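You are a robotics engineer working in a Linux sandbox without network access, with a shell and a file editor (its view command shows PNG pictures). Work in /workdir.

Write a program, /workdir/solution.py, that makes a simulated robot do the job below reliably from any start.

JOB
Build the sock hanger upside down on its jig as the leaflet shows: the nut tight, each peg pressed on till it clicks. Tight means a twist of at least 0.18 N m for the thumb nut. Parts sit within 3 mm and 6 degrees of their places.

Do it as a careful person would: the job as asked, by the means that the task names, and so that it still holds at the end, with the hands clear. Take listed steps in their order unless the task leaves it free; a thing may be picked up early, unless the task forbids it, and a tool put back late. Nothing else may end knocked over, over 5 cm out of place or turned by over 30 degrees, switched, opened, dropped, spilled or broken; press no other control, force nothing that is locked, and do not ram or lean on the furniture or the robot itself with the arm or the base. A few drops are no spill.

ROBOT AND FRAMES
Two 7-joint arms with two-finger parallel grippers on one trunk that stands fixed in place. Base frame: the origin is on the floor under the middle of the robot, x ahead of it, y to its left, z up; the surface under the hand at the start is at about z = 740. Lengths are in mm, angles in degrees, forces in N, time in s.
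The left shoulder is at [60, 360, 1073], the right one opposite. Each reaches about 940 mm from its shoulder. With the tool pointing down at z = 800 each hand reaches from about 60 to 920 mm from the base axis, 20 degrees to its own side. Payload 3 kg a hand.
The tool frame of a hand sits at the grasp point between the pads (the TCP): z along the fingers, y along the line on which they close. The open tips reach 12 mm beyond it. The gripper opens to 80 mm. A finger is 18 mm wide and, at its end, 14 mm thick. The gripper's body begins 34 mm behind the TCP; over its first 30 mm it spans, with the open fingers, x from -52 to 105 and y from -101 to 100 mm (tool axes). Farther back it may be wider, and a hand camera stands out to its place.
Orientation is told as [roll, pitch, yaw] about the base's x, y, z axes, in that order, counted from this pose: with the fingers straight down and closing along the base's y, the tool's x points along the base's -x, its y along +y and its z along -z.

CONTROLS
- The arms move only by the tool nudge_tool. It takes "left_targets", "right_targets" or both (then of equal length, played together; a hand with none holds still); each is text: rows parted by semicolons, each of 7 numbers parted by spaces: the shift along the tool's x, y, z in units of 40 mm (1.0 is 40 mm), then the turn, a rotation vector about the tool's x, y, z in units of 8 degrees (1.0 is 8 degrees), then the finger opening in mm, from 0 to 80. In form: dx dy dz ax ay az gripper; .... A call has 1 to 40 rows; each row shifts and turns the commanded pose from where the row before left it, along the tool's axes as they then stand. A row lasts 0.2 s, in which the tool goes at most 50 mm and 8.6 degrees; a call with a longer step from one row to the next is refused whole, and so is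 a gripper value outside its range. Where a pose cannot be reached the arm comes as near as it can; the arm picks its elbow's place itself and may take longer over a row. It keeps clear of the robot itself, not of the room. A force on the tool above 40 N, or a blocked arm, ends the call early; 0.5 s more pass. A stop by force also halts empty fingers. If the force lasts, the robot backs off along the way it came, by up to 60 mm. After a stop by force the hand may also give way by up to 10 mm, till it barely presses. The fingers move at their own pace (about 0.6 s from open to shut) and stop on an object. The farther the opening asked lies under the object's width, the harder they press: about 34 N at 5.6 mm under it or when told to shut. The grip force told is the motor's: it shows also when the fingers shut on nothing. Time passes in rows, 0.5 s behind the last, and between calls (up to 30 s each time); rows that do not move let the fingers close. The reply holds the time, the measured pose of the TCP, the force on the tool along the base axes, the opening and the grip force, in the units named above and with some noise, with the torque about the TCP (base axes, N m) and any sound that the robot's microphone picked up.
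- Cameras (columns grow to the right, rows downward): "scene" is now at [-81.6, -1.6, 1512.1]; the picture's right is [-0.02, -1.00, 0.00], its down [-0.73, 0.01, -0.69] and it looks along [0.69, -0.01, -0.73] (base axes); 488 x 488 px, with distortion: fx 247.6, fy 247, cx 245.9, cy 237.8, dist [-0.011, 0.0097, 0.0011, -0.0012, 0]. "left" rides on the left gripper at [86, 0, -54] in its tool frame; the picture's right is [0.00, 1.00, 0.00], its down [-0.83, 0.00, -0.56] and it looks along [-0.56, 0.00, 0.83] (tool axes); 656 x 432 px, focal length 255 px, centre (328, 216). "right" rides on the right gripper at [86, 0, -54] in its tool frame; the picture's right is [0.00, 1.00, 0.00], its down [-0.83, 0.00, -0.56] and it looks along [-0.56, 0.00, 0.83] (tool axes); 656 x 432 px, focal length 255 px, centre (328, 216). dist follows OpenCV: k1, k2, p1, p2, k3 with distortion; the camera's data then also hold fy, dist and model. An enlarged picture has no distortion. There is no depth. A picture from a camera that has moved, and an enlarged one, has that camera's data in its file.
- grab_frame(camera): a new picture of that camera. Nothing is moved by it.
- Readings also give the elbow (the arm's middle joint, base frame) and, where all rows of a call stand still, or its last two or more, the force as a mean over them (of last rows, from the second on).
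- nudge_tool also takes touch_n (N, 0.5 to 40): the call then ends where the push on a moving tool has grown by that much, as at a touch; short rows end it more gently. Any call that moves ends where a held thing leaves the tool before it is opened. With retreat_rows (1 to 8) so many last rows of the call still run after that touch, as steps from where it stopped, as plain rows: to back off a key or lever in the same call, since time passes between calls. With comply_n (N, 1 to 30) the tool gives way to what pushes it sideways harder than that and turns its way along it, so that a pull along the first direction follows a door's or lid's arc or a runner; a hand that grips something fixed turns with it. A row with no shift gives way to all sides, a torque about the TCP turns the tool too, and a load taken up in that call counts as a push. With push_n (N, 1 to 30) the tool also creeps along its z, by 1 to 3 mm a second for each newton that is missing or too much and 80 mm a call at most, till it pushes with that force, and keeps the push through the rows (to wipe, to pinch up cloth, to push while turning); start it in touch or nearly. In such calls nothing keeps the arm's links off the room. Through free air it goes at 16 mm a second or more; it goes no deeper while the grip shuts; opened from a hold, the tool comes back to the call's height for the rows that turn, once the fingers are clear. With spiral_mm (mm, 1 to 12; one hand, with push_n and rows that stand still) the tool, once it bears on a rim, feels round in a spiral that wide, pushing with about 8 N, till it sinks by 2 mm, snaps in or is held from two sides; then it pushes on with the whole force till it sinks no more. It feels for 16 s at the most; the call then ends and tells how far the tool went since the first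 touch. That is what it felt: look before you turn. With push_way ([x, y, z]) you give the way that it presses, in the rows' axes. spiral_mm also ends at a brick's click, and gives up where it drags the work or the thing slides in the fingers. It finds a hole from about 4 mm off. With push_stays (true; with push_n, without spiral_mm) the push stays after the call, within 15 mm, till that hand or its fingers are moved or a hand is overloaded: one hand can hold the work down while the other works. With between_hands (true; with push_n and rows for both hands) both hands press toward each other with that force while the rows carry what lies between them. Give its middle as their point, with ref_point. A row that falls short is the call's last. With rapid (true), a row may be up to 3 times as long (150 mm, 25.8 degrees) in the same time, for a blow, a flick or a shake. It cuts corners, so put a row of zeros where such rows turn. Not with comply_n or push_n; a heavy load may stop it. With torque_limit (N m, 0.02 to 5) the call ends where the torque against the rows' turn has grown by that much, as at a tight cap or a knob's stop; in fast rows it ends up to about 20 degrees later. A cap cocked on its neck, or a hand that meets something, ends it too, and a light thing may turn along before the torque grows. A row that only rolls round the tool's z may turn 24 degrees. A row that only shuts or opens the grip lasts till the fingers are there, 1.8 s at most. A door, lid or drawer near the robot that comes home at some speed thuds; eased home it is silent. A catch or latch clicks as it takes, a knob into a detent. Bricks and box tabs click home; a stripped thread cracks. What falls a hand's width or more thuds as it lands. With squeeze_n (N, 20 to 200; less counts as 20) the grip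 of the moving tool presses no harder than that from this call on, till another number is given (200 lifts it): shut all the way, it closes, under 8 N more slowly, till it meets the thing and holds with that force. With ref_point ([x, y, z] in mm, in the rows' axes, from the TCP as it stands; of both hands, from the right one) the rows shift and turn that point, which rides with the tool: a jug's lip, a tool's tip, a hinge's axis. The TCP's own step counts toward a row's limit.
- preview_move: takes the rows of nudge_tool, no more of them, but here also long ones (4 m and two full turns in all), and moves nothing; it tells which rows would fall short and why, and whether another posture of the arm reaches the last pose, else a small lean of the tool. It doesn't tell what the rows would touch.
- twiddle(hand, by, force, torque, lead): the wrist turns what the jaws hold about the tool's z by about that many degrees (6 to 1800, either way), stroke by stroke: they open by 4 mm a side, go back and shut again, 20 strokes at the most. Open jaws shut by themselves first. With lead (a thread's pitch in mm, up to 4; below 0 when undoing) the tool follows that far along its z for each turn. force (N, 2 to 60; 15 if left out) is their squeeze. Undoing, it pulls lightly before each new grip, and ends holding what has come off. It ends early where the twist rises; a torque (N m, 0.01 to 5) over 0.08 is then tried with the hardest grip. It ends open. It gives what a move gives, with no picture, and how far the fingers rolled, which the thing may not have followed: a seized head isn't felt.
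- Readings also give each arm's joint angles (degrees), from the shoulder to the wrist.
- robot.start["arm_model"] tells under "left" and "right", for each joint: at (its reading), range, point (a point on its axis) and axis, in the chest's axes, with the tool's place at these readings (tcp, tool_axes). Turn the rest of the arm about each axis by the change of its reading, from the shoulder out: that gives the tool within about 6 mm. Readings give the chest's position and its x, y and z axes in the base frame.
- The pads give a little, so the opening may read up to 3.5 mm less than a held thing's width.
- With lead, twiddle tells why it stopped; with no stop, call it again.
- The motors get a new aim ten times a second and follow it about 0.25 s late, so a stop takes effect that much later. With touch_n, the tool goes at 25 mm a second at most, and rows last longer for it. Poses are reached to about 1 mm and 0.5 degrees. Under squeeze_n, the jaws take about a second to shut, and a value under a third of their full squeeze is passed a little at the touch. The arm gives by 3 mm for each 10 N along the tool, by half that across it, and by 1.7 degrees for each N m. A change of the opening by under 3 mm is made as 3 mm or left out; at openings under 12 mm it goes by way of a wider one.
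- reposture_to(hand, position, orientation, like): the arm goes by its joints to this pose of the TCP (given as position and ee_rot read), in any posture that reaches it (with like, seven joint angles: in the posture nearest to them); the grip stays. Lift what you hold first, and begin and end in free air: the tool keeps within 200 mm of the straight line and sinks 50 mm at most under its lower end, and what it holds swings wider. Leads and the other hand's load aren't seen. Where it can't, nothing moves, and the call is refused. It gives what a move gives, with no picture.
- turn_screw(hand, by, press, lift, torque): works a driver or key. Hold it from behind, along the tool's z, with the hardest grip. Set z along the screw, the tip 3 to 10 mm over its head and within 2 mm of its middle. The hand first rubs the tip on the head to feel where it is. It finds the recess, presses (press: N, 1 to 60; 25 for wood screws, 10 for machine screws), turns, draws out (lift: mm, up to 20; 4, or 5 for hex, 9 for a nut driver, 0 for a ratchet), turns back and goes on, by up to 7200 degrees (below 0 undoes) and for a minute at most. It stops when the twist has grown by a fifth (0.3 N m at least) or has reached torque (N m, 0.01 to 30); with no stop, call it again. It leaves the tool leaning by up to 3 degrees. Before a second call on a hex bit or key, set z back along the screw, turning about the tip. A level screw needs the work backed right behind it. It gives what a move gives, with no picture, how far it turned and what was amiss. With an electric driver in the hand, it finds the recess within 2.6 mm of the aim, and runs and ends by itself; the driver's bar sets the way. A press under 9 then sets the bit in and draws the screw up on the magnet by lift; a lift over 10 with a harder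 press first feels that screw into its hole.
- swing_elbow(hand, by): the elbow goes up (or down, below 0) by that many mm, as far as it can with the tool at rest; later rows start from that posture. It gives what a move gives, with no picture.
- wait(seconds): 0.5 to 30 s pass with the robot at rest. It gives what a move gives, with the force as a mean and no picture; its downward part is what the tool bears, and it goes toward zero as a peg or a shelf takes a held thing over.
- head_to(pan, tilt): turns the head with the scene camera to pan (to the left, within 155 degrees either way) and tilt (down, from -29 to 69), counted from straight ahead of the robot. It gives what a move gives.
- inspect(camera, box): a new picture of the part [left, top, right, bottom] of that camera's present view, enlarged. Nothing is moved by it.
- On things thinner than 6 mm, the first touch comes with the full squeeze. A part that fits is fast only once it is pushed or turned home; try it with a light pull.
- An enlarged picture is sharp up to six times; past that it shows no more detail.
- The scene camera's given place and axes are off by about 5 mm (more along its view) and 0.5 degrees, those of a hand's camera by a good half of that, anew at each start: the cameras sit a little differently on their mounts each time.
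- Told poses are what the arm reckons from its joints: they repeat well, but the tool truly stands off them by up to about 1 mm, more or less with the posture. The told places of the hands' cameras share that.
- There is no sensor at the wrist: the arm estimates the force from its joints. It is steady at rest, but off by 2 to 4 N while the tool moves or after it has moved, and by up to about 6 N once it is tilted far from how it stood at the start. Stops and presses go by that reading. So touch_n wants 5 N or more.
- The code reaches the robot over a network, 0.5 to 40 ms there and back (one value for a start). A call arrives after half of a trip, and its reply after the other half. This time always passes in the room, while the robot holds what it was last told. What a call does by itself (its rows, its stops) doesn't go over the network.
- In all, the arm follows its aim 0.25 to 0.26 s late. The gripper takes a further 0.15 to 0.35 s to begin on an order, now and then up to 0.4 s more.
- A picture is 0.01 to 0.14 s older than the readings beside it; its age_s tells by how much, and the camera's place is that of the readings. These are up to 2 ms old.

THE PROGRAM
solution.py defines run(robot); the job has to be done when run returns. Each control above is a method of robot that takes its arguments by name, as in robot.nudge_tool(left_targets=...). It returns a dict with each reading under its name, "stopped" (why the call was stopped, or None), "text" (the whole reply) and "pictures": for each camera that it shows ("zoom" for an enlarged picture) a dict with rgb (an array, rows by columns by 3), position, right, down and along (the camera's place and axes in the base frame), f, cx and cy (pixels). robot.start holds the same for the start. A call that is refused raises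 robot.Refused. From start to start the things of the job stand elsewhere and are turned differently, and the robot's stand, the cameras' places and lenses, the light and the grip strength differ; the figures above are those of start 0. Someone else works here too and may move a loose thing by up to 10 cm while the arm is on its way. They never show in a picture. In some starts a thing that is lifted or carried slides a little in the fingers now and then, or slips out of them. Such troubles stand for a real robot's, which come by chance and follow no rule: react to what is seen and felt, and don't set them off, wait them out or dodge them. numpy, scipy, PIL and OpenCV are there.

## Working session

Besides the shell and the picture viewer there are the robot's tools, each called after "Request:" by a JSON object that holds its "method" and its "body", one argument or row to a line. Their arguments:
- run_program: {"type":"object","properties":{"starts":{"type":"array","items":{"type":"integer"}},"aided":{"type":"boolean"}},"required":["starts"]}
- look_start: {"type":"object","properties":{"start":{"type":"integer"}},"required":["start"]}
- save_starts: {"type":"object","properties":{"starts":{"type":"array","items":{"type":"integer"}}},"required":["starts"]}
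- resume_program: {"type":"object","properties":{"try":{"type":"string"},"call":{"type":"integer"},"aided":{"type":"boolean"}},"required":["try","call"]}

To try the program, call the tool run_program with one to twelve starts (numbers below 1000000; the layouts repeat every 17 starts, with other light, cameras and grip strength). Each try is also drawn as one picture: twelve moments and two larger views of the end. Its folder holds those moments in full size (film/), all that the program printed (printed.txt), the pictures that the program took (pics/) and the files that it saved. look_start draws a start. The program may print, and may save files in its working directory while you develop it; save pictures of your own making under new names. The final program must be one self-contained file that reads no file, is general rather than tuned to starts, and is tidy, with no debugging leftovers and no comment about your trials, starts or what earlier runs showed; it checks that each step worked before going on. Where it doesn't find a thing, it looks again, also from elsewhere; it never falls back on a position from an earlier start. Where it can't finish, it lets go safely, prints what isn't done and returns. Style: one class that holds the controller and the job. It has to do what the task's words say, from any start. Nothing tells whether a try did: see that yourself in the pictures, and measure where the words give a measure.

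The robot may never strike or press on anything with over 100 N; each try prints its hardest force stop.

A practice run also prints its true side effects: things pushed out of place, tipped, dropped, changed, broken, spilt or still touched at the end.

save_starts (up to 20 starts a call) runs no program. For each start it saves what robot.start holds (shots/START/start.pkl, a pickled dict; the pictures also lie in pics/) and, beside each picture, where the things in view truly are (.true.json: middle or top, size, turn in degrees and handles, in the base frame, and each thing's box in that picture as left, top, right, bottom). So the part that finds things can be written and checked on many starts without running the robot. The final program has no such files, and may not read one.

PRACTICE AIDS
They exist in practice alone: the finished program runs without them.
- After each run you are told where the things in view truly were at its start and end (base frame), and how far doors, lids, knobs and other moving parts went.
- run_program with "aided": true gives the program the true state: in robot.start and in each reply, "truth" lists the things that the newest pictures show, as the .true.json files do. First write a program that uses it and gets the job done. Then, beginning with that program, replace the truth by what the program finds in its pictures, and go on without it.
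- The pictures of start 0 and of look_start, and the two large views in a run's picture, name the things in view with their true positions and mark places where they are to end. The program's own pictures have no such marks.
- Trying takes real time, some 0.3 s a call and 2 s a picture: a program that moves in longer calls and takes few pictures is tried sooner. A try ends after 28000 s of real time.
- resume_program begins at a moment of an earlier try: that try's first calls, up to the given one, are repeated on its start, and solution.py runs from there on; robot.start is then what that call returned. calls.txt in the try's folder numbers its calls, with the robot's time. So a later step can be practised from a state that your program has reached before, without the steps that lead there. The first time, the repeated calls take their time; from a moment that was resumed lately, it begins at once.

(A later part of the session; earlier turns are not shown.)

```bash
cd /workdir/src; cat c_camera.py d_find.py
```

```text
    # ---- pictures and edge fitting

    @staticmethod
    def camera_pose(picture):
        pose = at(*picture['position'])
        pose[:3, :3] = Rotation.from_matrix(np.c_[picture['right'], picture['down'], picture['along']]).as_matrix()
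        return pose

    def view(self, hand, picture=None, pose=None):
        """A hand camera's view from a tool pose: that of a picture, or just its geometry."""
        pose = self.tcp(hand) if pose is None else pose
        data = picture or self.lens[hand]
        return SimpleNamespace(
            pose=pose @ self.mount[hand], f=data['f'], centre=np.array([data['cx'], data['cy']]) - 0.5,
            size=np.array(data['rgb'].shape[1::-1]), fingers=[(self.fingers(self.state[hand + '_grip_width']), pose)],
            image=picture and cv2.GaussianBlur(picture['rgb'].astype(np.float32), (0, 0), 0.7))

    @staticmethod
    def fingers(width):
        """The two fingers, a little enlarged, as things that hide what lies behind them."""
        pad = block(-9.8, 9.8, -0.5, 15.5, -6.5, 12.5)
        shank = np.vstack([block(-10, 10, 4, 16, -7, -6), block(-15, 15, 18, 42, -46, -45)])
        return shape([(solid + [0, width / 2, 0]) * [1, side, 1] for solid in (pad, shank) for side in (1, -1)], pitch=99)

    def photo(self, hand, points=None, least=0.22):
        """A new view of the hand's camera, enlarged on the points if there are any."""
        if points is None:
            return self.view(hand, self.robot.grab_frame(camera=hand)['pictures'][hand])
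        whole = self.view(hand)
        pixels = self.project(whole, points).clip(0, whole.size)
        half = whole.size / 2 * np.clip(((np.ptp(pixels, axis=0) + 36) / whole.size).max(), least, 1)
        middle = np.clip((pixels.min(0) + pixels.max(0)) / 2, half, whole.size - half)
        box = [int(value) for value in (*(middle - half), *(middle + half))]
        return self.view(hand, self.robot.inspect(camera=hand, box=box)['pictures']['zoom'])

    def calibrate(self, hand):
        """Correct where the camera sits on the hand from the edges of the wide open pads."""
        gap, lines = self.state[hand + '_grip_width'] / 2, []
        for side in (1, -1):
            lines += [((8.8, side * (gap + 9.6), -4.5), (8.8, side * (gap + 9.6), 6), (1, 0, 0)),
                      ((8.8, side * (gap + 2.5), 9.55), (8.8, side * (gap + 8), 9.55), (1, 0, 0)),
                      ((-8.8, side * (gap + 3), -5.7), (-8.8, side * (gap + 8.5), -5.7), (0, 0, -1))]
        to_camera = inv(self.mount[hand])
        pads = shape(lines=[(*carry(to_camera, ends), to_camera[:3, :3] @ normal) for *ends, normal in lines], pitch=0.3)
        views = [self.photo(hand, carry(self.tcp(hand), [[0, side * (gap + 4), 3]])) for side in (1, -1)]
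        error = np.eye(4)
        for search, brighter in ((7, 40), (1, 255)):
            dimmed = [SimpleNamespace(**{**vars(view), 'pose': np.eye(4), 'image': np.minimum(
                view.image, np.percentile(view.image, 6, axis=(0, 1)).astype(np.float32) + brighter)}) for view in views]
            error, share = self.fit(dimmed, pads, error, (2, 2, 2, 0.2, 0.2, 0.2), search)
        if share > 0.85:
            self.mount[hand] = self.mount[hand] @ inv(error)
        return share > 0.85

    @staticmethod
    def project(view, points):
        points = carry(inv(view.pose), points)
        return view.centre + view.f * points[..., :2] / np.maximum(points[..., 2:], 1)

    @staticmethod
    def ground(view, pixels, height):
        """Where the rays through these pixels meet a level plane."""
        flat = (np.asarray(pixels, float) - view.centre) / view.f
        rays = np.concatenate([flat, np.ones_like(flat[..., :1])], -1) @ view.pose[:3, :3].T
        return view.pose[:3, 3] + rays * (height - view.pose[2, 3]) / np.minimum(rays[..., 2:], -1e-3)

    @staticmethod
    def behind(points, eye, form):
        """Which points the solids of a shape hide from the eye, all in the shape's frame."""
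        distance = norm(eye - points, axis=1)
        rays, hidden = (eye - points) / distance[:, None], np.zeros(len(points), bool)
        for planes in form.planes:
            rate = rays @ planes[:, :3].T
            crossing = -(points @ planes[:, :3].T + planes[:, 3] + 0.02) / np.where(abs(rate) < 1e-9, 1e-9, rate)
            enter = np.where(rate < 0, crossing, 0.05).max(1).clip(0.05)
            hidden |= enter < np.minimum(np.where(rate >= 0, crossing, np.inf).min(1), distance)
        return hidden

    def visible(self, view, form, pose, screens=()):
        """The edge samples of a shape that the view should show; screens are (shape, pose) of other things."""
        edges = form.edges
        sight = carry(inv(pose), view.pose[:3, 3]) - edges[:, :3]
        one, other = (sight * edges[:, 6:9]).sum(1) > 0, (sight * edges[:, 9:12]).sum(1) > 0
        pixels = self.project(view, carry(pose, edges[:, :3]))
        framed = ((pixels > 4) & (pixels < view.size - 5)).all(1)
        edges = edges[framed & np.where(edges[:, 12] > 0, one | other, one != other)]
        for screen, place in [(form, pose), *screens]:
            points = carry(inv(place) @ pose, edges[:, :3])
            edges = edges[~self.behind(points, carry(inv(place), view.pose[:3, 3]), screen)]
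        return edges

    def across(self, view, edges, pose):
        """The pixels of edge samples and the directions across the edges there."""
        pixels = self.project(view, carry(pose, edges[:, :3]))
        along = self.project(view, carry(pose, edges[:, :3] + 0.1 * edges[:, 3:6])) - pixels
        return pixels, along[:, ::-1] * [1, -1] / (norm(along, axis=1, keepdims=True) + 1e-9)

    @staticmethod
    def sample(image, pixels):
        pixels = pixels.astype(np.float32)
        return cv2.remap(image, pixels[..., 0], pixels[..., 1], cv2.INTER_LINEAR, borderMode=cv2.BORDER_REPLICATE)

    def best_shift(self, view, pixels, normals, reach):
        """Move all samples together onto the picture's edges; rare directions count as much as common ones."""
        step = max(1.0, reach / 20)
        image = cv2.GaussianBlur(view.image, (0, 0), 0.7 * step)
        line = np.arange(-int(reach / step), int(reach / step) + 1) * step
        shifts = np.stack(np.meshgrid(line, line), -1).reshape(-1, 2)
        few = slice(None, None, max(1, len(pixels) // 300))
        slope = sum(self.sample(cv2.Sobel(image, cv2.CV_32F, 1 - axis, axis) * step / 8, pixels[few, None] + shifts)
                    * normals[few, axis, None, None] for axis in (0, 1))
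        rarity = 1 / ((normals[few] @ normals[few].T) ** 8).sum(1)
        score = rarity @ np.sqrt(norm(slope, axis=2).clip(0, 40)) * (1 - 0.15 * (shifts ** 2).sum(1) / reach ** 2)
        return pixels + shifts[score.argmax()], np.ones(len(pixels))

    def nearest_edges(self, view, pixels, normals, reach):
        """Move each sample onto the strongest edge near it; also give the trust in that edge."""
        line = np.arange(-reach - 2, reach + 2.01, 0.5)
        grid = pixels[:, None] + normals[:, None] * line[:, None]
        profile = sum(self.sample(view.image, grid + aside * normals[:, None, ::-1] * [1, -1])
                      for aside in (-1.5, 0, 1.5)) / 3
        slope = 2 * norm(gaussian_filter1d(profile, 1.2, axis=1, order=1), axis=2)
        peaks = (slope[:, 1:-1] > slope[:, :-2]) & (slope[:, 1:-1] >= slope[:, 2:])
        score = peaks * np.sqrt(slope[:, 1:-1]) * np.exp(-(line[1:-1] / reach) ** 2)
        best = score.argmax(1) + 1
        before, peak, after = (slope[np.arange(len(pixels)), best + k] for k in (-1, 0, 1))
        distance = line[best] + (0.25 * (before - after) / np.minimum(before - 2 * peak + after, -1e-6)).clip(-0.5, 0.5)
        return pixels + normals * distance[:, None], np.clip((peak - 2) / 4, 0, 1) * (score.max(1) > 0)

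    def fit(self, views, form, pose, leeway, search, screens=(), pivot=None):
        """Fit a shape's edges to pictures, starting up to `search` mm off.

        The leeway tells how freely the shape may shift and turn along its own axes, or those of
        the pivot. Returned are the pose and the share of the visible edge samples that were found.
        """
        leeway, step = np.array(leeway, float) + 1e-4, np.zeros(6)
        pivot = pose if pivot is None else pivot
        arm = inv(pivot) @ pose
        for stage, distance in enumerate((search, 2.0, search, 2.0, 1.2, 0.7, 0.5, 0.4)):
            now, matches, coarse = pivot @ offset(step) @ arm, [], stage in (0, 2)
            for view in views:
                edges = self.visible(view, form, now, screens)
                if len(edges) >= 10:
                    scale = view.f / np.median(carry(inv(view.pose) @ now, edges[:, :3])[:, 2])
                    reach = max(2.0, min(distance, search) * scale)
                    pixels, normals = self.across(view, edges, now)
                    found, trust = (self.best_shift if coarse else self.nearest_edges)(view, pixels, normals, reach)
                    tolerance = np.full(len(edges), 50.0 if coarse else max(0.6, reach / 3))
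                    weight = trust * 12 / len(edges) / max(0.3, 0.15 * scale) ** 2 / (9 if coarse else 1)
                    matches.append((view, carry(arm, edges[:, :3]), found, normals, trust, tolerance, weight))
            if not matches:
                return pose, 0.0
            trust, tolerance, weight = (np.concatenate([match[k] for match in matches]) for k in (4, 5, 6))

            def misses(trial):
                return np.concatenate([((self.project(seen, carry(pivot @ offset(trial), points)) - goal) * way).sum(1)
                                       for seen, points, goal, way, *_ in matches])

            for _ in range(4):
                miss = misses(step)
                slopes = np.array([(misses(step + tiny) - miss) / 0.01 for tiny in np.eye(6) * 0.01]).T
                weights = weight / (1 + (miss / tolerance) ** 2)
                step = step - np.linalg.solve(slopes.T @ (slopes * weights[:, None]) + np.diag(leeway ** -2),
                                              slopes.T @ (weights * miss) + step / leeway ** 2)
        return pivot @ offset(step) @ arm, np.mean(trust * (abs(miss) < 2 * tolerance))

    # ---- finding things

    def silhouette(self, view, things, grow=0, corner=(0, 0), size=None):
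        """The pixels that these (shape, pose) pairs cover, in the picture or in a window of it."""
        canvas = np.zeros((view.size if size is None else size)[::-1], np.uint8)
        for form, pose in things:
            for solid in form.solids:
                pixels = (self.project(view, carry(pose, solid)) - corner).clip(-3000, 3000)
                cv2.fillConvexPoly(canvas, cv2.convexHull(np.int32(pixels.round())), 1)
        return cv2.dilate(canvas, np.ones((2 * grow + 1,) * 2, np.uint8)) > 0

    def placed(self, things):
        return [(self.shapes[thing.kind], thing.pose) for thing in things]

    @staticmethod
    def colour_masks(view):
        """The pixels of each colour, with the grey table as the measure of the light."""
        pixels = view.image[::4, ::4].reshape(-1, 3)
        saturation = np.ptp(pixels, axis=1) / (pixels.max(1) + 1)
        grey = np.median(pixels[saturation <= min(0.25, np.median(saturation))], axis=0)
        hue, sat, value = cv2.split(cv2.cvtColor(view.image / grey, cv2.COLOR_RGB2HSV))
        around = cv2.medianBlur(np.uint8(value[::4, ::4].clip(0, 2.5) * 100), 35)
        level = value * 100 / np.maximum(cv2.resize(around, value.shape[::-1]), 1)
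        lit = value > 0.25
        return {
            'teal': (hue > 150) & (hue < 200) & (sat > 0.35) & lit,
            'blue': (hue > 205) & (hue < 255) & (sat > 0.36) & lit,
            'red': ((hue < 14) | (hue > 340)) & (sat > 0.5) & lit,
            'yellow': (hue > 37) & (hue < 68) & (sat > 0.8 - 0.02 * (hue - 37).clip(0, 12)) & lit,
            'tinted': (hue > 33) & (hue < 68) & (sat > 0.68) | (hue > 205) & (hue < 290) & (sat > 0.18),
            'wood': (hue > 18) & (hue < 48) & (sat > 0.24) & (sat < 0.75),
            'white': (level > 1.17) & (sat < 0.2),
            'black': (level < 0.55) & (value < 0.5) & (sat < 0.35),
        }

    def supports(self, view, pixel):
        """The heights of the tops that a thing seen at this pixel may lie on."""
        heights = [TABLE]
        for thing in self.loose + self.built:
            if thing.kind in ('board', 'jig'):
                top = self.cloud(thing)[:, 2].max()
                x, y, _ = abs(carry(inv(thing.pose), self.ground(view, pixel, top + 15)))
                if thing.kind == 'board' and x < 82 and y < 44:
                    heights = [top]
                elif thing.kind == 'jig' and max(x, y) < 130 and min(x, y) < 40:
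                    heights.append(top + 8)
        return heights

    def lay_over(self, view, kind, weights, pixel, rest, period, height):
        """The pose, lying in a given way near a pixel, whose silhouette gathers the most weight."""
        form = self.shapes[kind]
        middle = carry(rest, form.middle)
        spot = self.ground(view, pixel, height + middle[2])
        span = norm(form.edges[:, :3] - form.middle, axis=1).max()
        half = int(1.4 * span * view.f / (view.pose[2, 3] - spot[2])) + 4
        corner = np.int32(pixel) - half
        window = cv2.getRectSubPix(weights, (3 * half, 3 * half), tuple(corner + half - 0.5))
        best = (-np.inf, None)
        for yaw in np.arange(0, period, np.clip(250 / span, 4, 12)):
            pose = at(*spot) @ turn('z', yaw) @ at(*-middle) @ rest
            stamp = self.silhouette(view, [(form, pose)], corner=corner, size=(2 * half, 2 * half))
            _, score, _, place = cv2.minMaxLoc(cv2.matchTemplate(window, np.float32(stamp), cv2.TM_CCORR))
            if score > best[0]:
                best = score, at(*self.ground(view, pixel + place - half / 2, spot[2]) - spot) @ pose
        return best

    def explain(self, wide, close, kind, blob, weights, screens):
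        """How well a thing of this kind explains a blob, and in which pose."""
        form, pixel = self.shapes[kind], np.argwhere(blob).mean(0)[::-1]
        heights = [TABLE] if COLOURS[kind] == 'wood' else self.supports(wide, pixel)
        guesses = [self.lay_over(wide, kind, weights, pixel, *rest, height)
                   for rest in resting_poses(kind) for height in heights]
        most, best = max(score for score, _ in guesses), (0.0, None)
        for guess in [pose for score, pose in guesses if score >= 0.6 * most]:
            middle = carry(guess, form.middle)
            standing_peg = kind in PEGS and slant(guess) < 45
            for yaw in range(0, 180, 20) if standing_peg else (0, 180) if kind in ('arm', *PEGS) else (0,):
                pose = at(*middle) @ turn('z', yaw) @ at(*-middle) @ guess
                pose, share = self.fit_lying(close, kind, pose, 5, screens)
                cover = self.silhouette(wide, [(form, pose)])
                near = blob & self.silhouette(wide, [(form, pose)], grow=12)
                overlap = (cover & blob).sum() / max(1, (cover & (weights != 0) | near).sum())
                quality = share * np.sqrt(overlap) * (1 if slant(pose) < 45 else 0.93)
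                if quality > best[0] and (cover & blob).sum() > (0.25 if kind in PEGS else 0.4) * cover.sum():
                    best = quality, pose
        return best

    def fit_lying(self, view, kind, pose, search, screens):
        """Fit a thing that stays on its level top, whichever of its sides it lies on."""
        upward = abs(pose[2, :3]) > 0.8
        leeway = np.r_[np.where(upward, 0, 4), np.where(upward, 10, 0)]
        return self.fit([view], self.shapes[kind], pose, leeway, search, screens)

    def close_up(self, hand, wide, blob, close_ups):
        """An enlarged view of a blob; one that was taken already is used again."""
        rim = cv2.dilate(np.uint8(blob), np.ones((11, 11), np.uint8))
        points = self.ground(wide, np.argwhere(rim)[:, ::-1], TABLE)
        for view in close_ups:
            pixels = self.project(view, points)
            if (pixels > 0).all() and (pixels < view.size).all():
                return view
        close_ups.append(self.photo(hand, points, least=0.3))
        return close_ups[-1]

    @staticmethod
    def below(view, point, slope):
        return norm((point - view.pose[:3, 3])[:2]) < slope * (view.pose[2, 3] - TABLE)

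    def detect(self, hand, wide, kind, masks, close_ups):
        """The things of a kind that the view shows from above, apart from those known already."""
        colour, form = COLOURS[kind], self.shapes[kind]
        screens = wide.fingers + self.placed(self.built)
        hidden = self.silhouette(wide, screens, grow=3)
        known = self.placed(thing for thing in self.built + self.loose if thing.kind == kind)
        own = masks[colour] & ~self.silhouette(wide, known, grow=4)
        if colour in ('white', 'black', 'wood'):
            own &= ~hidden
        hidden |= np.any([masks[other] for other in ('teal', 'tinted', *PEGS)], axis=0)
        weights = np.float32(np.where(own, 1, np.where(hidden, 0, -1)))
        weights[[0, -1]] = weights[:, [0, -1]] = 0
        own = cv2.morphologyEx(np.uint8(own), cv2.MORPH_OPEN, np.ones((3, 3), np.uint8))
        count, labels = cv2.connectedComponents(cv2.dilate(own, np.ones((13 if colour == 'wood' else 3,) * 2, np.uint8)))
        found = []
        for label in range(1, count):
            blob = (labels == label) & (own > 0)
            while blob.any() and not (blob[[1, -2]].any() or blob[:, [1, -2]].any()):
                spot = self.ground(wide, np.argwhere(blob).mean(0)[::-1], TABLE)
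                size = blob.sum() / max(1, self.silhouette(wide, [(form, at(*spot))]).sum())
                reach = min(norm((spot - self.shoulder(side))[:2]) for side in HANDS)
                least, most = (0.2, 8) if kind in PEGS else (0.35, 3)
                if not (self.below(wide, spot, 0.75) and reach < 960 and least < size < most):
                    break
                close = wide if colour == 'wood' else self.close_up(hand, wide, blob, close_ups)
                quality, pose = self.explain(wide, close, kind, blob, weights, screens)
                if quality < 0.4:
                    break
                found.append(SimpleNamespace(kind=kind, pose=pose, quality=quality))
                cover = self.silhouette(wide, [(form, pose)], grow=4)
                blob, weights[cover] = blob & ~cover, 0
        return sorted(found, key=lambda thing: -thing.quality)

    def look_from_above(self, x, y):
        """Bring a hand's camera over a point, with the hand that is at work if it reaches there."""
        poses = {hand: at(x, y, TABLE + 215) @ turn('z', self.bearing(hand, (x, y))) @ tool(-47, 0, 0, 0, 30)
                 for hand in HANDS}
        hand = max(HANDS, key=lambda side: self.stretch(side, poses[side])[0] + 90 * (side not in self.parked))
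        self.travel(hand, self.within_reach(hand, poses[hand]), 80)
        return hand, self.photo(hand)

    def survey(self, x, y):
        """Look down at a point and note anew the loose things that lie round it."""
        hand, wide = self.look_from_above(x, y)
        masks, close_ups = self.colour_masks(wide), []
        covered, earlier = self.silhouette(wide, wide.fingers, grow=12), []
        for thing in self.loose:
            middle = carry(thing.pose, self.shapes[thing.kind].middle)
            column, row = np.int32(self.project(wide, middle).clip(0, wide.size - 1))
            if self.below(wide, middle, 0.6) and not covered[row, column]:
                earlier.append(thing)
                self.forget(thing)
        for kind in ('board', 'arm', 'disc', 'nut', *PEGS):
            wanted = self.count(kind) - sum(thing.kind == kind for thing in self.built)
            found = self.detect(hand, wide, kind, masks, close_ups) if wanted else []
            unexplained = masks[COLOURS[kind]] & ~self.silhouette(wide, self.placed(found), grow=3)
            found += [thing for thing in earlier if thing.kind == kind
                      and unexplained[self.silhouette(wide, self.placed([thing]))].mean() > 0.4]
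            older = [thing for thing in self.loose if thing.kind == kind]
            for thing in (found + older)[wanted:]:
                self.forget(thing)
            self.loose += found[:wanted]

    def forget(self, thing):
        self.loose = [other for other in self.loose if other is not thing]

    @staticmethod
    def count(kind):
        return 4 if kind in ('arm', 'yellow', 'blue') else 1

    def stations(self):
        """Points that the cameras look down on to cover the table within the arms' reach."""
        return [(x, y * side) for x, y in ((740, 220), (640, 60), (860, 120), (640, 400), (860, 400), (700, 580))
                for side in (1, -1)]

    def search(self, kind):
        """Look over the table till every loose thing of a kind is known."""
        points = sorted(self.stations(), key=lambda point: (point[1] > 0) == (kind in PEGS))
        board_seen = False
        while points and sum(thing.kind == kind for thing in self.loose + self.built) < self.count(kind):
            boards = [thing for thing in self.loose if thing.kind == 'board']
            if kind in PEGS and boards and not board_seen:
                points.insert(0, boards[0].pose[:2, 3])
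                board_seen = True
            self.survey(*points.pop(0))
        things = [thing for thing in self.loose if thing.kind == kind]
        if not things:
            raise RuntimeError('no %s was found' % self.title(kind))
        return things

    def find_jig(self):
        """Find the jig and the hub on it; the hub's frame has its y axis along the jig's slot."""
        for x, y in [(720, -10)] + self.stations():
            hand, wide = self.look_from_above(x, y)
            for jig in self.detect(hand, wide, 'jig', self.colour_masks(wide), []):
                jig.pose = max((jig.pose @ turn('z', angle) for angle in (0, 90, 180, 270)), key=lambda pose: pose[0, 0])
                hub = SimpleNamespace(kind='hub', pose=jig.pose @ at(z=76), parent=None, seat=np.eye(4))
                close = self.photo(hand, self.cloud(hub))
                hub.pose, share = self.fit([close], self.shapes['hub'], hub.pose, (3, 3, 0, 0, 0, 2), 4, close.fingers)
                if share > 0.4:
                    jig.parent = None
                    self.jig, self.hub, self.built = jig, hub, [jig, hub]
                    self.home = at(*(hub.pose - jig.pose)[:3, 3]) @ jig.pose
                    return
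        raise RuntimeError('the jig with its hub was not found')
```

```bash
cd /workdir/src; cat e_plan.py t_dev.py
```

```text
    # ---- choosing grasps

    @staticmethod
    def tip(lean):
        """How far the lowest corner of a leaning finger lies under the TCP."""
        return 12 * np.cos(np.radians(lean)) + 8.8 * np.sin(np.radians(abs(lean)))

    @staticmethod
    def symmetry(kind):
        return [turn('z', angle) for angle in range(0, 360, 360 if kind == 'arm' else 180 if kind in PEGS else 15)]

    @staticmethod
    def gap(boxes, points):
        """The least distance between points and boxes, up to 25 mm."""
        points = points[((points > boxes[:, 0].min(0) - 25) & (points < boxes[:, 1].max(0) + 25)).all(1)]
        outside = np.maximum(boxes[:, None, 0] - points, points - boxes[:, None, 1]).clip(0)
        return np.sqrt((outside ** 2).sum(2).min(initial=625))

    def obstacles(self, *apart):
        """Points on all things but the given ones, drawn out downward so that they stand for a way from above."""
        points = np.vstack([self.cloud(thing) for thing in self.built + self.loose
                            if not any(thing is other for other in apart)])
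        points = np.vstack([points - [0, 0, depth] for depth in (0, 12, 28, 48)])
        return points[np.unique(points[:, :3] // 2 @ [1e6, 1e3, 1], return_index=True)[1]]

    def effort(self, hand, pose, opening, obstacles, margin=2.5):
        """A cost that grows as a tool pose nears the arm's limits or the things round it; endless past them."""
        spare, roll, wrist = self.stretch(hand, pose)
        boxes = hand_boxes(opening)
        if spare < margin or not -200 < roll < 117 or carry(pose, self.corners(boxes[:6]))[:, 2].min() < TABLE + 3:
            return np.inf
        room = min(self.gap(boxes, carry(inv(pose), obstacles)), norm(obstacles - wrist, axis=1).min() - 75)
        return np.inf if room < margin else 14 / room + 8 / spare + max(0, roll - 95) / 12

    def grasps(self, thing):
        """Ways to hold a thing: a cost, the tool's pose in the thing's frame, and the width."""
        kind, leans = thing.kind, (0, 10, 20, 27, 33, 38, 42, 46)
        if slant(thing.pose) > 45:
            ways = self.lying_grasps(thing) if kind in ('nut', *PEGS) else []
        elif kind == 'arm':
            ways = [(abs(lean) / 20 + (x + 22) / 25, tool(x, 0, self.tip(lean) + 2, side, lean), 16)
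                    for x, side, lean in product((-22, -12, 0, 16), (0, 180), (-12, *leans[:6]))]
        elif kind in PEGS:
            ways = [(lean / 15 + (z - 52) / 8, tool(0, 0, z, 0, lean), 11.8)
                    for z, lean in product((52, 57), (0, 8, 15, 19, 26, 33, 40, 43))]
        else:
            floor, width = (4.7, 20) if kind == 'disc' else (1.5, 29)
            ways = [(lean / 20, tool(0, 0, floor + self.tip(lean), 0, lean), width) for lean in leans]
        own = self.shapes[kind].edges[:, :3]
        return [way for way in ways if self.gap(hand_boxes(0)[:6], carry(inv(way[1]), own)) > 2]

    def lying_grasps(self, thing):
        """Leaning grasps on a thing that has fallen over, from which a turn of the hand stands it up."""
        kind, pose = thing.kind, thing.pose
        side, floor = np.degrees(np.arctan2(pose[1, 2], pose[0, 2])), self.cloud(thing)[:, 2].min()
        on_edge = abs(pose[2, 0]) > 0.7
        places = [(6, 29)] if kind == 'nut' else [(z, 11.8 if on_edge else 20.6 - 0.208 * (z - 7)) for z in (24, 33, 42)]
        ways = []
        for (height, width), way, lean in product(places, (0, 180), (-25, -18, 35, 42, 48)):
            x, y, z = carry(pose, [0, 0, height])
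            grasp = tool(x, y, max(z, floor + self.tip(lean) + 1.2), side + way, lean)
            ways.append((abs(lean) / 40, inv(pose) @ grasp, width))
        return ways

    def plan(self, things, seat, *apart):
        """The best way to bring one of the things into the pose of a seat, or None."""
        options, ends = [], {}
        for thing in things:
            obstacles, upright = self.obstacles(thing, *apart), slant(thing.pose) <= 45
            turns = self.symmetry(thing.kind)
            for hand, (number, (cost, grasp, width)) in product(HANDS, enumerate(self.grasps(thing))):
                if (hand, number) not in ends or not upright:
                    ends[hand, number] = min(((self.effort(hand, seat @ twist @ grasp, width + 9, obstacles), seat @ twist)
                                              for twist in turns), key=lambda end: end[0])
                give, goal = ends[hand, number]
                for twist, (play, extra) in product(turns if upright else turns[:1], ((11, 0), (6, 1.5))):
                    if give < np.inf:
                        take = self.effort(hand, thing.pose @ twist @ grasp, width + play, obstacles)
                        options.append(SimpleNamespace(
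                            cost=cost + extra + take + give + 0.5 * (hand in self.parked), hand=hand, thing=thing,
                            grasp=twist @ grasp, goal=goal @ inv(twist), width=width, opening=width + play))
        for option in sorted(options, key=lambda option: option.cost)[:40]:
            if option.cost < np.inf and all(self.posture(option.hand, pose @ option.grasp)[1] < 0.5
                                            for pose in (option.thing.pose, option.goal)):
                return option
        return None

    def free_places(self, thing):
        """Upright poses for a thing on bare table beside the jig, the nearest first."""
        obstacles = self.obstacles(thing)[:, :2]
        room = 25 + norm(self.shapes[thing.kind].box[1, :2])
        spots = [carry(self.jig.pose, [x, y * side, 0])
                 for x, y, side in product((-130, -90, -30, 30), (90, 130, 190, 250, 310), (1, -1))]
        spots = [spot for spot in spots if norm(obstacles - spot[:2], axis=1).min() > room]
        spots.sort(key=lambda spot: norm(spot[:2] - thing.pose[:2, 3]) + 2 * (spot[0] - self.jig.pose[0, 3]))
        yaws = range(0, 360 // len(self.symmetry(thing.kind)), 45)
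        return [at(*spot[:2], TABLE) @ turn('z', yaw) for spot in spots for yaw in yaws]

    def plan_detour(self, things, seat):
        """A way to set one of the things down, upright, where it can be taken to the seat."""
        for thing in things:
            obstacles = self.obstacles(thing)
            if any(self.effort(hand, thing.pose @ twist @ grasp, width + 6, obstacles) < np.inf
                   for hand, twist, (_, grasp, width) in product(HANDS, self.symmetry(thing.kind), self.grasps(thing))):
                for place in self.free_places(thing):
                    first = self.plan([thing], place)
                    if first and self.plan([SimpleNamespace(kind=thing.kind, pose=first.goal)], seat, thing):
                        return first
        return None

    def plan_drag(self, things, seat):
        """A way to draw one of the things into the open with one fingertip of the wide open hand."""
        for thing in things:
            obstacles, body = self.obstacles(thing), self.cloud(thing)
            top = np.r_[carry(thing.pose, self.shapes[thing.kind].middle)[:2], body[:, 2].max()]
            presses = []
            for hand, side, lean, finger in product(HANDS, range(0, 360, 10), (-10, 0, 10, 22, 33, 44, 52), (47, -47)):
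                pose = tool(0, 0, 0, side, lean)
                pose = at(*top - carry(pose, [-5.5 * np.sign(lean), finger, 12])) @ pose
                presses.append((self.effort(hand, pose, 80, obstacles, 4), hand, pose))
            presses = sorted((press for press in presses if press[0] < np.inf), key=lambda press: press[0])[:12]
            options = []
            for angle in range(0, 360, 30):
                way = carry(turn('z', angle), [70, 0, 0])
                steps = [at(*way * share) for share in (0.1, 0.25, 0.5, 0.75, 1)]
                if min(cKDTree(obstacles).query(carry(step, body))[0].min() for step in steps) < 4:
                    continue
                for cost, hand, pose in presses:
                    cost += sum(self.effort(hand, step @ pose, 80, obstacles, 4) for step in steps) / 3
                    options.append(SimpleNamespace(cost=cost, hand=hand, thing=thing, start=pose, way=way))
            tried = []
            for option in sorted(options, key=lambda option: option.cost):
                if option.cost < np.inf and not any(option.way is way for way in tried):
                    tried.append(option.way)
                    moved = SimpleNamespace(kind=thing.kind, pose=at(*option.way) @ thing.pose)
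                    if self.plan([moved], seat, thing):
                        return option
        return None



class Recorder:
    def __init__(s, robot):
        s.r = robot; s.start = robot.start; s.Refused = robot.Refused; s.log = []; s.fits = {}
    def __getattr__(s, name):
        def call(**kw):
            try: r = getattr(s.r, name)(**kw)
            except s.Refused as e:
                s.log.append((name, kw, str(e))); raise
            lite = dict(r); lite['pictures'] = {k: {a: b for a, b in p.items() if a != 'rgb'} for k, p in r.get('pictures', {}).items()}
            s.log.append((name, kw, lite))
            return r
        return call


def instrument(b, rec, out):
    import time
    def note(*a): out.append('[%d] ' % len(rec.log) + ' '.join(str(x) for x in a))
    def fmt(M): return '%s%s' % (M[:3, 3].round(1).tolist(), spin(M).round(1).tolist())
    def wrap(name, after):
        f = getattr(b, name)
        def g(*a, **k):
            try: r = f(*a, **k)
            except RuntimeError as e:
                if name in ('move', 'pick', 'install', 'fit_part'): note('!!', name, e)
                raise
            after(r, *a, **k); return r
        setattr(b, name, g)
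    def mv(r, hand, *poses, **k):
        S = b.state
        note('  move', hand[0], S['t'], S[hand + '_position'], (b.tcp(hand) - poses[-1])[:3, 3].round(1).tolist() if poses else '', k.get('touch_n', ''), 'STOP' if S['stopped'] else '', 'F', S[hand + '_force'], 'w', S[hand + '_grip_width'], S.get('heard', ''), 'q', np.round(S[hand + '_joint angles']).astype(int).tolist())
    wrap('move', mv)
    last = {}
    def ft(r, views, form, pose, *a, **k):
        last['fit'] = '%s %.2f' % (fmt(inv(pose) @ r[0]), r[1])
        kind = next((n for n, f in b.shapes.items() if f is form), 'group')
        rec.fits.setdefault(len(rec.log), []).append((kind, pose, r[0], r[1]))
    wrap('fit', ft)
    wrap('measure', lambda r, *a, **k: note(' measure', last['fit']))
    ch = b.check_hold
    def check_hold():
        before = b.held.in_hand; n = len(rec.log) + 1; ch()
        note(' hold', fmt(inv(before) @ b.held.in_hand), '%.2f' % max(f[3] for f in rec.fits[n]))
    b.check_hold = check_hold
    wrap('twist', lambda r, t, w: note('CENTRE', t.kind, '', w, w))
    def crooked(r):
        tr = [t['yaw'] + 90 for l in rec.log[-14:] if isinstance(l[2], dict) for t in l[2].get('truth', []) if t['name'] == 'hanger hub']
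        note('ASIDE', 'yYXx', b.asides.round(1), 'yaw', [round(float(spin(inv(t.seat) @ t.pose)[2]), 1) for t in b.built if t.kind == 'arm'], 'true hub', tr[-1:])
    wrap('crooked_arms', crooked)
    wrap('pick', lambda r, p: note(' picked', last['fit']))
    wrap('calibrate', lambda r, h: note('cal', h, last['fit']))
    wrap('locate', lambda r, h, base, **k: note(' locate', base.kind, fmt(base.pose)))
    wrap('lower', lambda r, *a: note(' lower %.1f' % r))
    wrap('press', lambda r, h, g, e: note(' press', r, (b.tcp(h) - g)[:3, 3].round(1).tolist()))
    wrap('survey', lambda r, x, y: note('survey', round(x), round(y), ['%s %d %d %d y%d s%d q%.2f' % (t.kind, *t.pose[:3, 3], np.degrees(np.arctan2(t.pose[1, 0], t.pose[0, 0])), slant(t.pose), t.quality) for t in b.loose if norm(t.pose[:2, 3] - (x, y)) < 170]))
    def pl(p, *a):
        if p: note('PLAN', p.thing.kind, p.hand, 'cost %.1f' % p.cost, p.thing.pose[:3, 3].round().tolist(), '->', p.goal[:3, 3].round().tolist(), 'grasp', p.grasp[:3, 3].round().tolist(), 'lean %.0f' % (180 - slant(p.grasp)), 'open', p.opening)
    wrap('plan', pl)
    wrap('plan_drag', lambda p, *a: p and note('DRAG', p.hand, fmt(p.start), p.way.round(), '%.1f' % p.cost))
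    return note


def job(b, note): b.build()


RESUME = None
KEEP = ('opening', 'mount', 'parked', 'loose', 'built', 'jig', 'hub', 'held', 'pressing', 'home', 'state')


def run(robot):
    import pickle, traceback
    rec = Recorder(robot); out = []; snaps = {}
    if RESUME:
        d = pickle.load(open('/workdir/runs/%s/log.pkl' % RESUME[0], 'rb')); rec.start = d['start']
    b = HangerBuilder(rec)
    if RESUME: vars(b).update(pickle.loads(d['snaps'][RESUME[1]])); b.state = robot.start
    note = instrument(b, rec, out); f = b.attempt
    def attempt(*a):
        snaps[len(rec.log)] = pickle.dumps({k: v for k, v in vars(b).items() if k in KEEP}); note('STEP', a[1] if len(a) > 1 else a[0].__name__)
        return f(*a)
    b.attempt = attempt
    try: job(b, note)
    except Exception: print(traceback.format_exc()[-500:])
    finally:
        pickle.dump(dict(start=rec.start, log=rec.log, fits=rec.fits, mount=b.mount, snaps=snaps), open('log.pkl', 'wb')); open('trace.txt', 'w').write('\n'.join(out) + '\n')
```

```bash
cd /workdir/src; cat f_job.py
```

```text
    # ---- handling one part

    def measure(self, hand, form, pose, leeway, search, apart=()):
        """Fit a shape in a new close view, with the fingers, their load and the built parts in the way."""
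        screens = self.placed(thing for thing in self.built if not any(thing is other for other in apart))
        if self.held and form is not self.shapes[self.held.kind]:
            screens.append((self.shapes[self.held.kind], self.tcp(hand) @ self.held.in_hand))
        whole = self.view(hand)
        seen = self.visible(whole, form, pose, whole.fingers + screens)
        if len(seen) < 10:
            return pose, 0.0
        view = self.photo(hand, carry(pose, seen[:, :3]))
        return self.fit([view], form, pose, leeway, search, view.fingers + screens)

    def pick(self, plan):
        """Look at the thing once more from close by, take it and lift it."""
        hand, thing = plan.hand, plan.thing
        self.travel(hand, self.within_reach(hand, at(z=45) @ thing.pose @ plan.grasp), plan.opening)
        view = self.photo(hand, self.cloud(thing), least=0.3)
        screens = view.fingers + self.placed(other for other in self.built + self.loose if other is not thing)
        pose, share = self.fit_lying(view, thing.kind, thing.pose, 5, screens)
        if share < 0.45:
            self.forget(thing)
            raise RuntimeError('the %s is not where it was seen' % self.title(thing.kind))
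        thing.pose = pose
        grasp = pose @ plan.grasp
        self.move(hand, at(z=16) @ grasp, pace=10)
        if self.feel_down(hand, grasp, (6, 8)) > 3:
            raise RuntimeError('the hand met something on its way to the %s' % self.title(thing.kind))
        width = self.grip(hand, 0)
        if not -4 < width - plan.width < 2.5:
            raise RuntimeError('the fingers did not get hold of the %s' % self.title(thing.kind))
        thing.in_hand, thing.width, thing.hand = inv(self.tcp(hand)) @ pose, width, hand
        thing.in_hand[1, 3] = inv(plan.grasp)[1, 3]
        self.forget(thing)
        self.held = thing
        self.move(hand, self.within_reach(hand, at(z=16) @ self.tcp(hand)), pace=5)

    def check_hold(self):
        """Measure how the held part sits in the fingers, where it can slide down and swing."""
        thing = self.held
        form, tcp = self.shapes[thing.kind], self.tcp(thing.hand)
        view = self.photo(thing.hand, carry(tcp @ thing.in_hand, form.edges[:, :3]), least=0.3)
        pivot = at(*tcp[:3, 3]) @ turn('z', np.degrees(np.arctan2(-tcp[0, 1], tcp[1, 1])))
        pose, share = self.fit([view], form, tcp @ thing.in_hand, (0.4, 0.3, 1.5, 0.2, 1.5, 0.3), 1, view.fingers, pivot)
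        for swing in (0, 8, -8, 18, -18, 30, -30):
            if share < 0.7:
                start = tcp @ turn('y', swing) @ thing.in_hand
                other, found = self.fit([view], form, start, (1.5, 0.3, 5, 0.3, 5, 0.3), 6, view.fingers, pivot)
                if found - 0.08 > share:
                    pose, share = other, found - 0.08
        if share < 0.35:
            raise RuntimeError('the %s sits badly in the fingers' % self.title(thing.kind))
        thing.in_hand = inv(tcp) @ pose

    def group(self, base):
        """A built part with those that sit close on it, and their common shape in its frame."""
        members = [base] + [thing for thing in self.built if thing.parent is base and thing.kind != 'arm']
        edges, planes = [], []
        for thing in members:
            form, pose = self.shapes[thing.kind], inv(base.pose) @ thing.pose
            vectors = (form.edges[:, :12].reshape(-1, 4, 3) @ pose[:3, :3].T).reshape(-1, 12)
            edges.append(np.c_[vectors[:, :3] + pose[:3, 3], vectors[:, 3:], form.edges[:, 12]])
            planes += [faces @ inv(pose) for faces in form.planes]
        return members, SimpleNamespace(edges=np.vstack(edges), planes=planes)

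    def relocate(self, thing, pose):
        for child in self.built:
            if child.parent is thing:
                self.relocate(child, pose @ inv(thing.pose) @ child.pose)
        thing.pose = pose

    def locate(self, hand, base, sliding=True):
        """Measure a built part anew; the hub may have slid in its slot with all that is on it."""
        members, form = self.group(base)
        pose, share = self.measure(hand, form, base.pose, (3, 3, 0, 0, 0, 2), 9, members)
        if share < 0.35:
            raise RuntimeError('the %s on the jig could not be measured' % base.kind)
        if sliding:
            self.relocate(self.hub, at(y=carry(pose - base.pose, self.hole(base.kind))[1]) @ self.hub.pose)
        self.relocate(base, pose)

    def viewpoint(self, hand, goal, base, seat):
        """A tool pose near the goal from which the camera sees the seat past the fingers and their load."""
        members, form = self.group(base)
        near = norm(carry(inv(seat) @ base.pose, form.edges[:, :3]) - self.hole(self.held.kind), axis=1) < 32
        form.edges = form.edges[near][::3]
        screens = self.placed(thing for thing in self.built if not any(thing is other for other in members))
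        load, obstacles = self.shapes[self.held.kind], self.obstacles()
        heading = turn('z', np.degrees(np.arctan2(goal[1, 0], goal[0, 0])))
        best = (-np.inf, None)
        for back, aside, height in product((0, 25, 50, 80), (0, 35, -35), (22, 45, 75)):
            above = at(z=ENTRY[self.held.kind] + height) @ goal
            pose = self.within_reach(hand, at(*carry(heading, [-back, aside, 0])) @ above)
            halfway = at(*(pose - above)[:3, 3] / 2) @ above
            if (back or aside) and min(min(self.gap(hand_boxes(self.held.width), carry(inv(step), obstacles)),
                                           self.gap(load.box[None], carry(inv(step @ self.held.in_hand), obstacles)))
                                       for step in (pose, halfway)) < 9:
                continue
            view = self.view(hand, pose=pose)
            seen = self.visible(view, form, base.pose, view.fingers + screens + [(load, pose @ self.held.in_hand)])
            ray = view.pose[:3, 3] - carry(seat, self.hole(self.held.kind))
            score = np.log(len(seen) + 1) - norm((pose - goal)[:3, 3]) / 150 - 2 * norm(ray[:2]) / ray[2]
            best = max(best, (score, pose), key=lambda option: option[0])
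        return best[1]

    @staticmethod
    def hole(kind):
        return np.array([-50.0 if kind == 'arm' else 0.0, 0.0, 0.0])

    def feel_down(self, hand, goal, forces):
        """Go on to a pose till something is felt, and again with each further force; return the height left."""
        for force in forces:
            if not self.move(hand, goal, pace=2.5, touch_n=force) or self.tcp(hand)[2, 3] < goal[2, 3] + 2.5:
                break
        return self.tcp(hand)[2, 3] - goal[2, 3]

    def lower(self, hand, goal, entry, forces=(6, 9)):
        """Bring the tool straight down on a goal, feeling for contact; return how far it stays above.

        The joints stick and slip, so the approach is repeated till it ends well in line.
        """
        level = self.tcp(hand)[2, 3] - goal[2, 3]
        if level > entry + 14:
            self.move(hand, self.within_reach(hand, at(z=level) @ goal), at(z=entry + 14) @ goal, pace=20)
        for _ in range(5):
            self.move(hand, at(z=entry + 8) @ goal, at(z=entry + 3) @ goal, pace=3)
            aside = (self.tcp(hand) - goal)[:2, 3]
            if norm(aside) < 0.45:
                break
        return self.feel_down(hand, at(*aside, -1.5) @ goal, forces) - 1.5

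    def slip_on(self, hand, goal, seat, kind):
        """Lower a part into its seat, trying a little to each side where it stays up; tell whether it went in."""
        for probe in PROBES:
            if self.lower(hand, at(*seat[:3, :2] @ probe) @ goal, ENTRY[kind]) < 3:
                return True
            self.move(hand, at(z=5) @ self.tcp(hand), pace=3)
        return False

    def press(self, hand, goal, entry):
        """Set a peg on its stud and press ever harder till it clicks; tell whether it did."""
        self.clicked = False
        if self.lower(hand, goal, entry, (6,)) < entry + 3:
            way = carry(turn('z', self.bearing(hand, goal[:3, 3])), [-SPLAY, 0, -1])
            start, unloaded = self.tcp(hand), self.state[hand + '_force'][2] - 2
            for depth in np.arange(7, 40, 2.5):
                if self.clicked or self.state[hand + '_force'][2] > min(36, 35 + unloaded):
                    break
                self.move(hand, at(*depth * way) @ start, pace=1.3, touch_n=30)
            self.move(hand, at(z=self.tcp(hand)[2, 3] - goal[2, 3]) @ goal, pace=3)
        return self.clicked

    def draw_home(self, hand, base, seat):
        """By the part that the hand still holds, draw the hub and the arm to the middle of their play."""
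        tcp = self.tcp(hand)
        if self.held.kind == 'arm':
            goal = self.home @ turn('z', -PLAY) @ seat @ at(0.4) @ inv(self.held.in_hand)
            self.move(hand, at(z=tcp[2, 3] - goal[2, 3] + 0.5) @ goal, pace=0.7, touch_n=10)
        elif self.held.kind in PEGS:
            shift = ((self.home @ base.seat - base.pose) @ seat)[0, 3], (self.home - self.hub.pose)[1, 3]
            if norm(shift) > 1.2:
                self.move(hand, at(*shift) @ tcp, pace=1, touch_n=10)
        self.pressing.clear()

    def release(self, hand, lift):
        """Let go of the held part and rise clear of it."""
        thing, self.held = self.held, None
        if hand in self.pressing:
            self.move(hand, self.tcp(hand), pace=5)
        self.grip(hand, thing.width + 10)
        self.move(hand, at(z=10) @ self.tcp(hand), pace=5)
        self.move(hand, self.within_reach(hand, at(z=lift - 10) @ self.tcp(hand)), pace=20)
        return thing

    def set_down(self, place):
        """Stand the held part on the table."""
        hand = self.held.hand
        self.travel(hand, self.within_reach(hand, at(z=30) @ place @ inv(self.held.in_hand)))
        self.check_hold()
        if self.lower(hand, place @ inv(self.held.in_hand), 0) > 4:
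            raise RuntimeError('something lies where the %s was to be set down' % self.title(self.held.kind))
        thing = self.release(hand, 60)
        thing.pose = place
        self.loose.append(thing)

    def install(self, base, seat):
        """Put the held part on its seat, which is given in the frame of the part that carries it."""
        hand, kind = self.held.hand, self.held.kind
        view = self.viewpoint(hand, base.pose @ seat @ inv(self.held.in_hand), base, base.pose @ seat)
        self.travel(hand, view)
        for _ in range(3):
            self.check_hold()
            self.locate(hand, base)
            goal = base.pose @ seat @ inv(self.held.in_hand)
            if kind in ('disc', 'nut'):
                facing = np.degrees(np.arctan2(view[1, 1], view[0, 1]) - np.arctan2(goal[1, 1], goal[0, 1]))
                goal = base.pose @ seat @ turn('z', facing) @ inv(self.held.in_hand)
            if self.effort(hand, goal, self.held.width + 9, self.obstacles(), 0.5) == np.inf:
                raise RuntimeError('the %s cannot be brought to its seat as it is held' % self.title(kind))
            if kind == 'arm':
                goal = at(*0.6 * (base.pose @ seat)[:3, 0]) @ goal
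            if self.press(hand, goal, ENTRY[kind]) if kind in PEGS else self.slip_on(hand, goal, base.pose @ seat, kind):
                break
            above = at(z=view[2, 3] - self.tcp(hand)[2, 3]) @ self.tcp(hand)
            self.move(hand, at(z=12) @ self.tcp(hand), self.within_reach(hand, above), view, pace=10, rest=2)
        else:
            raise RuntimeError('the %s did not go home' % self.title(kind))
        self.move(hand, self.tcp(hand), pace=5)
        self.draw_home(hand, base, seat)
        thing = self.release(hand, view[2, 3] - goal[2, 3])
        thing.pose, thing.parent, thing.seat = base.pose @ seat, base, seat
        self.built.append(thing)
        self.move(hand, view, pace=20, rest=2)
        self.locate(hand, base)
        form = self.shapes[kind]
        pose, share = self.measure(hand, form, thing.pose, (2, 2, 2, 2, 2, 3), 4, [thing])
        error = inv(thing.pose) @ pose
        if kind not in PEGS and (share < 0.35 or norm(carry(error, form.middle) - form.middle) > 4 or slant(error) > 4.5):
            thing.pose = pose
            self.loose.append(self.built.pop())
            raise RuntimeError('the %s does not sit right' % self.title(kind))

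    def drag(self, plan):
        """Press a fingertip on a flat thing and draw it over the table."""
        hand, thing = plan.hand, plan.thing
        self.travel(hand, self.within_reach(hand, at(z=30) @ plan.start), 80)
        self.lower(hand, at(z=-2) @ plan.start, 2, (6,))
        goal = at(*plan.way) @ self.tcp(hand)
        self.move(hand, goal, pace=4, push_n=7, push_way=list(-self.tcp(hand)[2, :3]))
        self.pressing.clear()
        self.move(hand, self.within_reach(hand, at(z=30) @ self.tcp(hand)), pace=10)
        self.survey(*thing.pose[:2, 3] + plan.way[:2])

    def fit_part(self, kind, base, seat):
        """Bring a loose part of a kind onto a seat, first moving it to where it can be taken if need be."""
        for _ in range(5):
            things, goal = self.search(kind), base.pose @ seat
            if plan := self.plan([thing for thing in things if slant(thing.pose) <= 45], goal):
                self.pick(plan)
                return self.install(base, inv(base.pose) @ plan.goal)
            if plan := self.plan_detour(things, goal):
                self.pick(plan)
                self.set_down(plan.goal)
            elif plan := self.plan_drag(things, goal):
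                self.drag(plan)
            else:
                break
        raise RuntimeError('no way was found to take the %s' % self.title(kind))

    def recover(self):
        """After a mishap: free the hand, and look again where things may have changed."""
        for hand in set(HANDS) - self.parked:
            x, y = self.tcp(hand)[:2, 3]
            if self.held:
                self.move(hand, self.safe(hand, self.tcp(hand)), pace=15)
                self.held.pose = self.tcp(hand) @ self.held.in_hand
                self.set_down(self.place_for_held())
            else:
                if self.opening[hand] == 0:
                    self.grip(hand, self.state[hand + '_grip_width'] + 10)
                self.survey(x, y)

    def place_for_held(self):
        thing, obstacles = self.held, self.obstacles()
        for place, twist in product(self.free_places(thing), self.symmetry(thing.kind)):
            if self.effort(thing.hand, place @ twist @ inv(thing.in_hand), thing.width + 10, obstacles) < 6:
                return place @ twist
        raise RuntimeError('there is no place to set the %s down' % self.title(thing.kind))

    def attempt(self, step, *arguments):
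        """Do a step, putting things right and trying again when it goes wrong."""
        for count in range(5):
            try:
                if count:
                    self.recover()
                return step(*arguments)
            except (RuntimeError, self.robot.Refused) as trouble:
                reason = str(trouble)
                print('Trouble:', reason)
        raise RuntimeError(reason)

    # ---- the job

    def twist(self, arm, way):
        """Take a clamped arm by its sides and turn it on its pin against the hub's stop."""
        obstacles = self.obstacles(arm)
        grasps = [tool(x, 0, self.tip(lean) + 3, side, lean)
                  for x, side, lean in product((16, 0, -12), (0, 180), (0, 10, 20, 27))]
        hand, grasp = min(product(HANDS, grasps), key=lambda option: self.effort(
            option[0], arm.pose @ option[1], 28, obstacles) - slant(option[1]) / 20)
        self.travel(hand, self.within_reach(hand, at(z=45) @ arm.pose @ grasp), 28)
        self.locate(hand, arm)
        self.lower(hand, at(z=1.5) @ arm.pose @ grasp, 10, (6,))
        self.grip(hand, 0)
        straight = at(*(self.hub.pose - self.home)[:3, 3]) @ self.home @ turn('z', way * PLAY) @ arm.seat @ grasp
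        middle = straight[:3, 3]
        self.move(hand, straight, at(*middle) @ turn('z', 3 * way) @ at(*-middle) @ straight, pace=1, rest=2)
        self.grip(hand, 28)
        self.move(hand, self.within_reach(hand, at(z=30) @ self.tcp(hand)), pace=10)

    def crooked_arms(self):
        """The arms that stand too far aside of their places on the hub, each with the way that it has to turn."""
        hand, _ = self.look_from_above(*self.home[:2, 3])
        self.locate(hand, self.hub)
        arms = [thing for thing in self.built if thing.kind == 'arm']
        for arm in arms:
            self.locate(hand, arm, sliding=False)
        frame = at(*(self.hub.pose - self.home)[:3, 3]) @ self.home
        asides = np.array([(inv(frame @ arm.seat) @ arm.pose)[1, 3] for arm in arms])
        self.asides = asides
        asides = asides - asides.mean().clip(-1.4, 1.4)
        return [(arm, -np.sign(aside)) for arm, aside in zip(arms, asides) if abs(aside) > 1.8]

    def clamp(self):
        """Tighten the nut, and true up the arms that have shifted under the disc."""
        self.tighten()
        for _ in range(2):
            if not (crooked := self.crooked_arms()):
                break
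            for arm, way in crooked:
                self.twist(arm, way)
            self.tighten()

    def tighten(self):
        """Run the nut down its thread till the twist shows it tight."""
        nut = next(thing for thing in self.built if thing.kind == 'nut')
        hand = max(HANDS, key=lambda side: self.stretch(side, nut.pose @ tool(0, 0, 10, 180))[0])
        above = self.within_reach(hand, self.hub.pose @ tool(0, 0, 92, 180))
        self.travel(hand, above, 42)
        tight = False
        for _ in range(6):
            nut.pose, share = self.measure(hand, self.shapes['nut'], nut.pose, (1, 1, 4, 0, 0, 0), 6, [nut])
            self.locate(hand, self.hub)
            height = (inv(self.hub.pose) @ nut.pose)[2, 3] - 22
            if tight and height < 3:
                nut.pose = self.hub.pose @ at(z=22)
                return
            self.lower(hand, self.hub.pose @ tool(0, 0, 35 + 0.6 * np.clip(height, 0, THREAD), 180), 10)
            self.pressing.clear()
            stops = 0
            for _ in range(5):
                if stops < 2:
                    self.state = self.robot.twiddle(hand=hand, by=1200, force=15, torque=TORQUE, lead=PITCH)
                    stops += 'torque asked' in (self.state['stopped'] or '')
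            tight = stops == 2
            self.grip(hand, 42)
            self.move(hand, at(z=25) @ self.tcp(hand), above, pace=15, rest=2)
            nut.pose = self.hub.pose @ at(z=22)
        raise RuntimeError('the nut did not come tight')

    def build(self):
        self.park(*HANDS)
        for hand in HANDS:
            if not self.calibrate(hand):
                print('calibration failed', hand)
        self.find_jig()
        hub = self.hub
        for angle in (270, 90, 0, 180):
            self.attempt(self.fit_part, 'arm', hub, turn('z', angle) @ at(69))
        self.attempt(self.fit_part, 'disc', hub, at(z=10))
        self.attempt(self.fit_part, 'nut', hub, at(z=22 + THREAD))
        self.attempt(self.clamp)
        self.attempt(self.fit_part, 'red', hub, at(z=36) @ turn('z', 90))
        arms = sorted((thing for thing in self.built if thing.kind == 'arm'), key=lambda arm: -arm.pose[:2, 3] @ (2, 1))
        for (kind, x), arm in product((('yellow', 5), ('blue', 49)), arms):
            self.attempt(self.fit_part, kind, arm, at(x, 0, 10))
        self.park(*HANDS)


def run(robot):
    HangerBuilder(robot).build()
```

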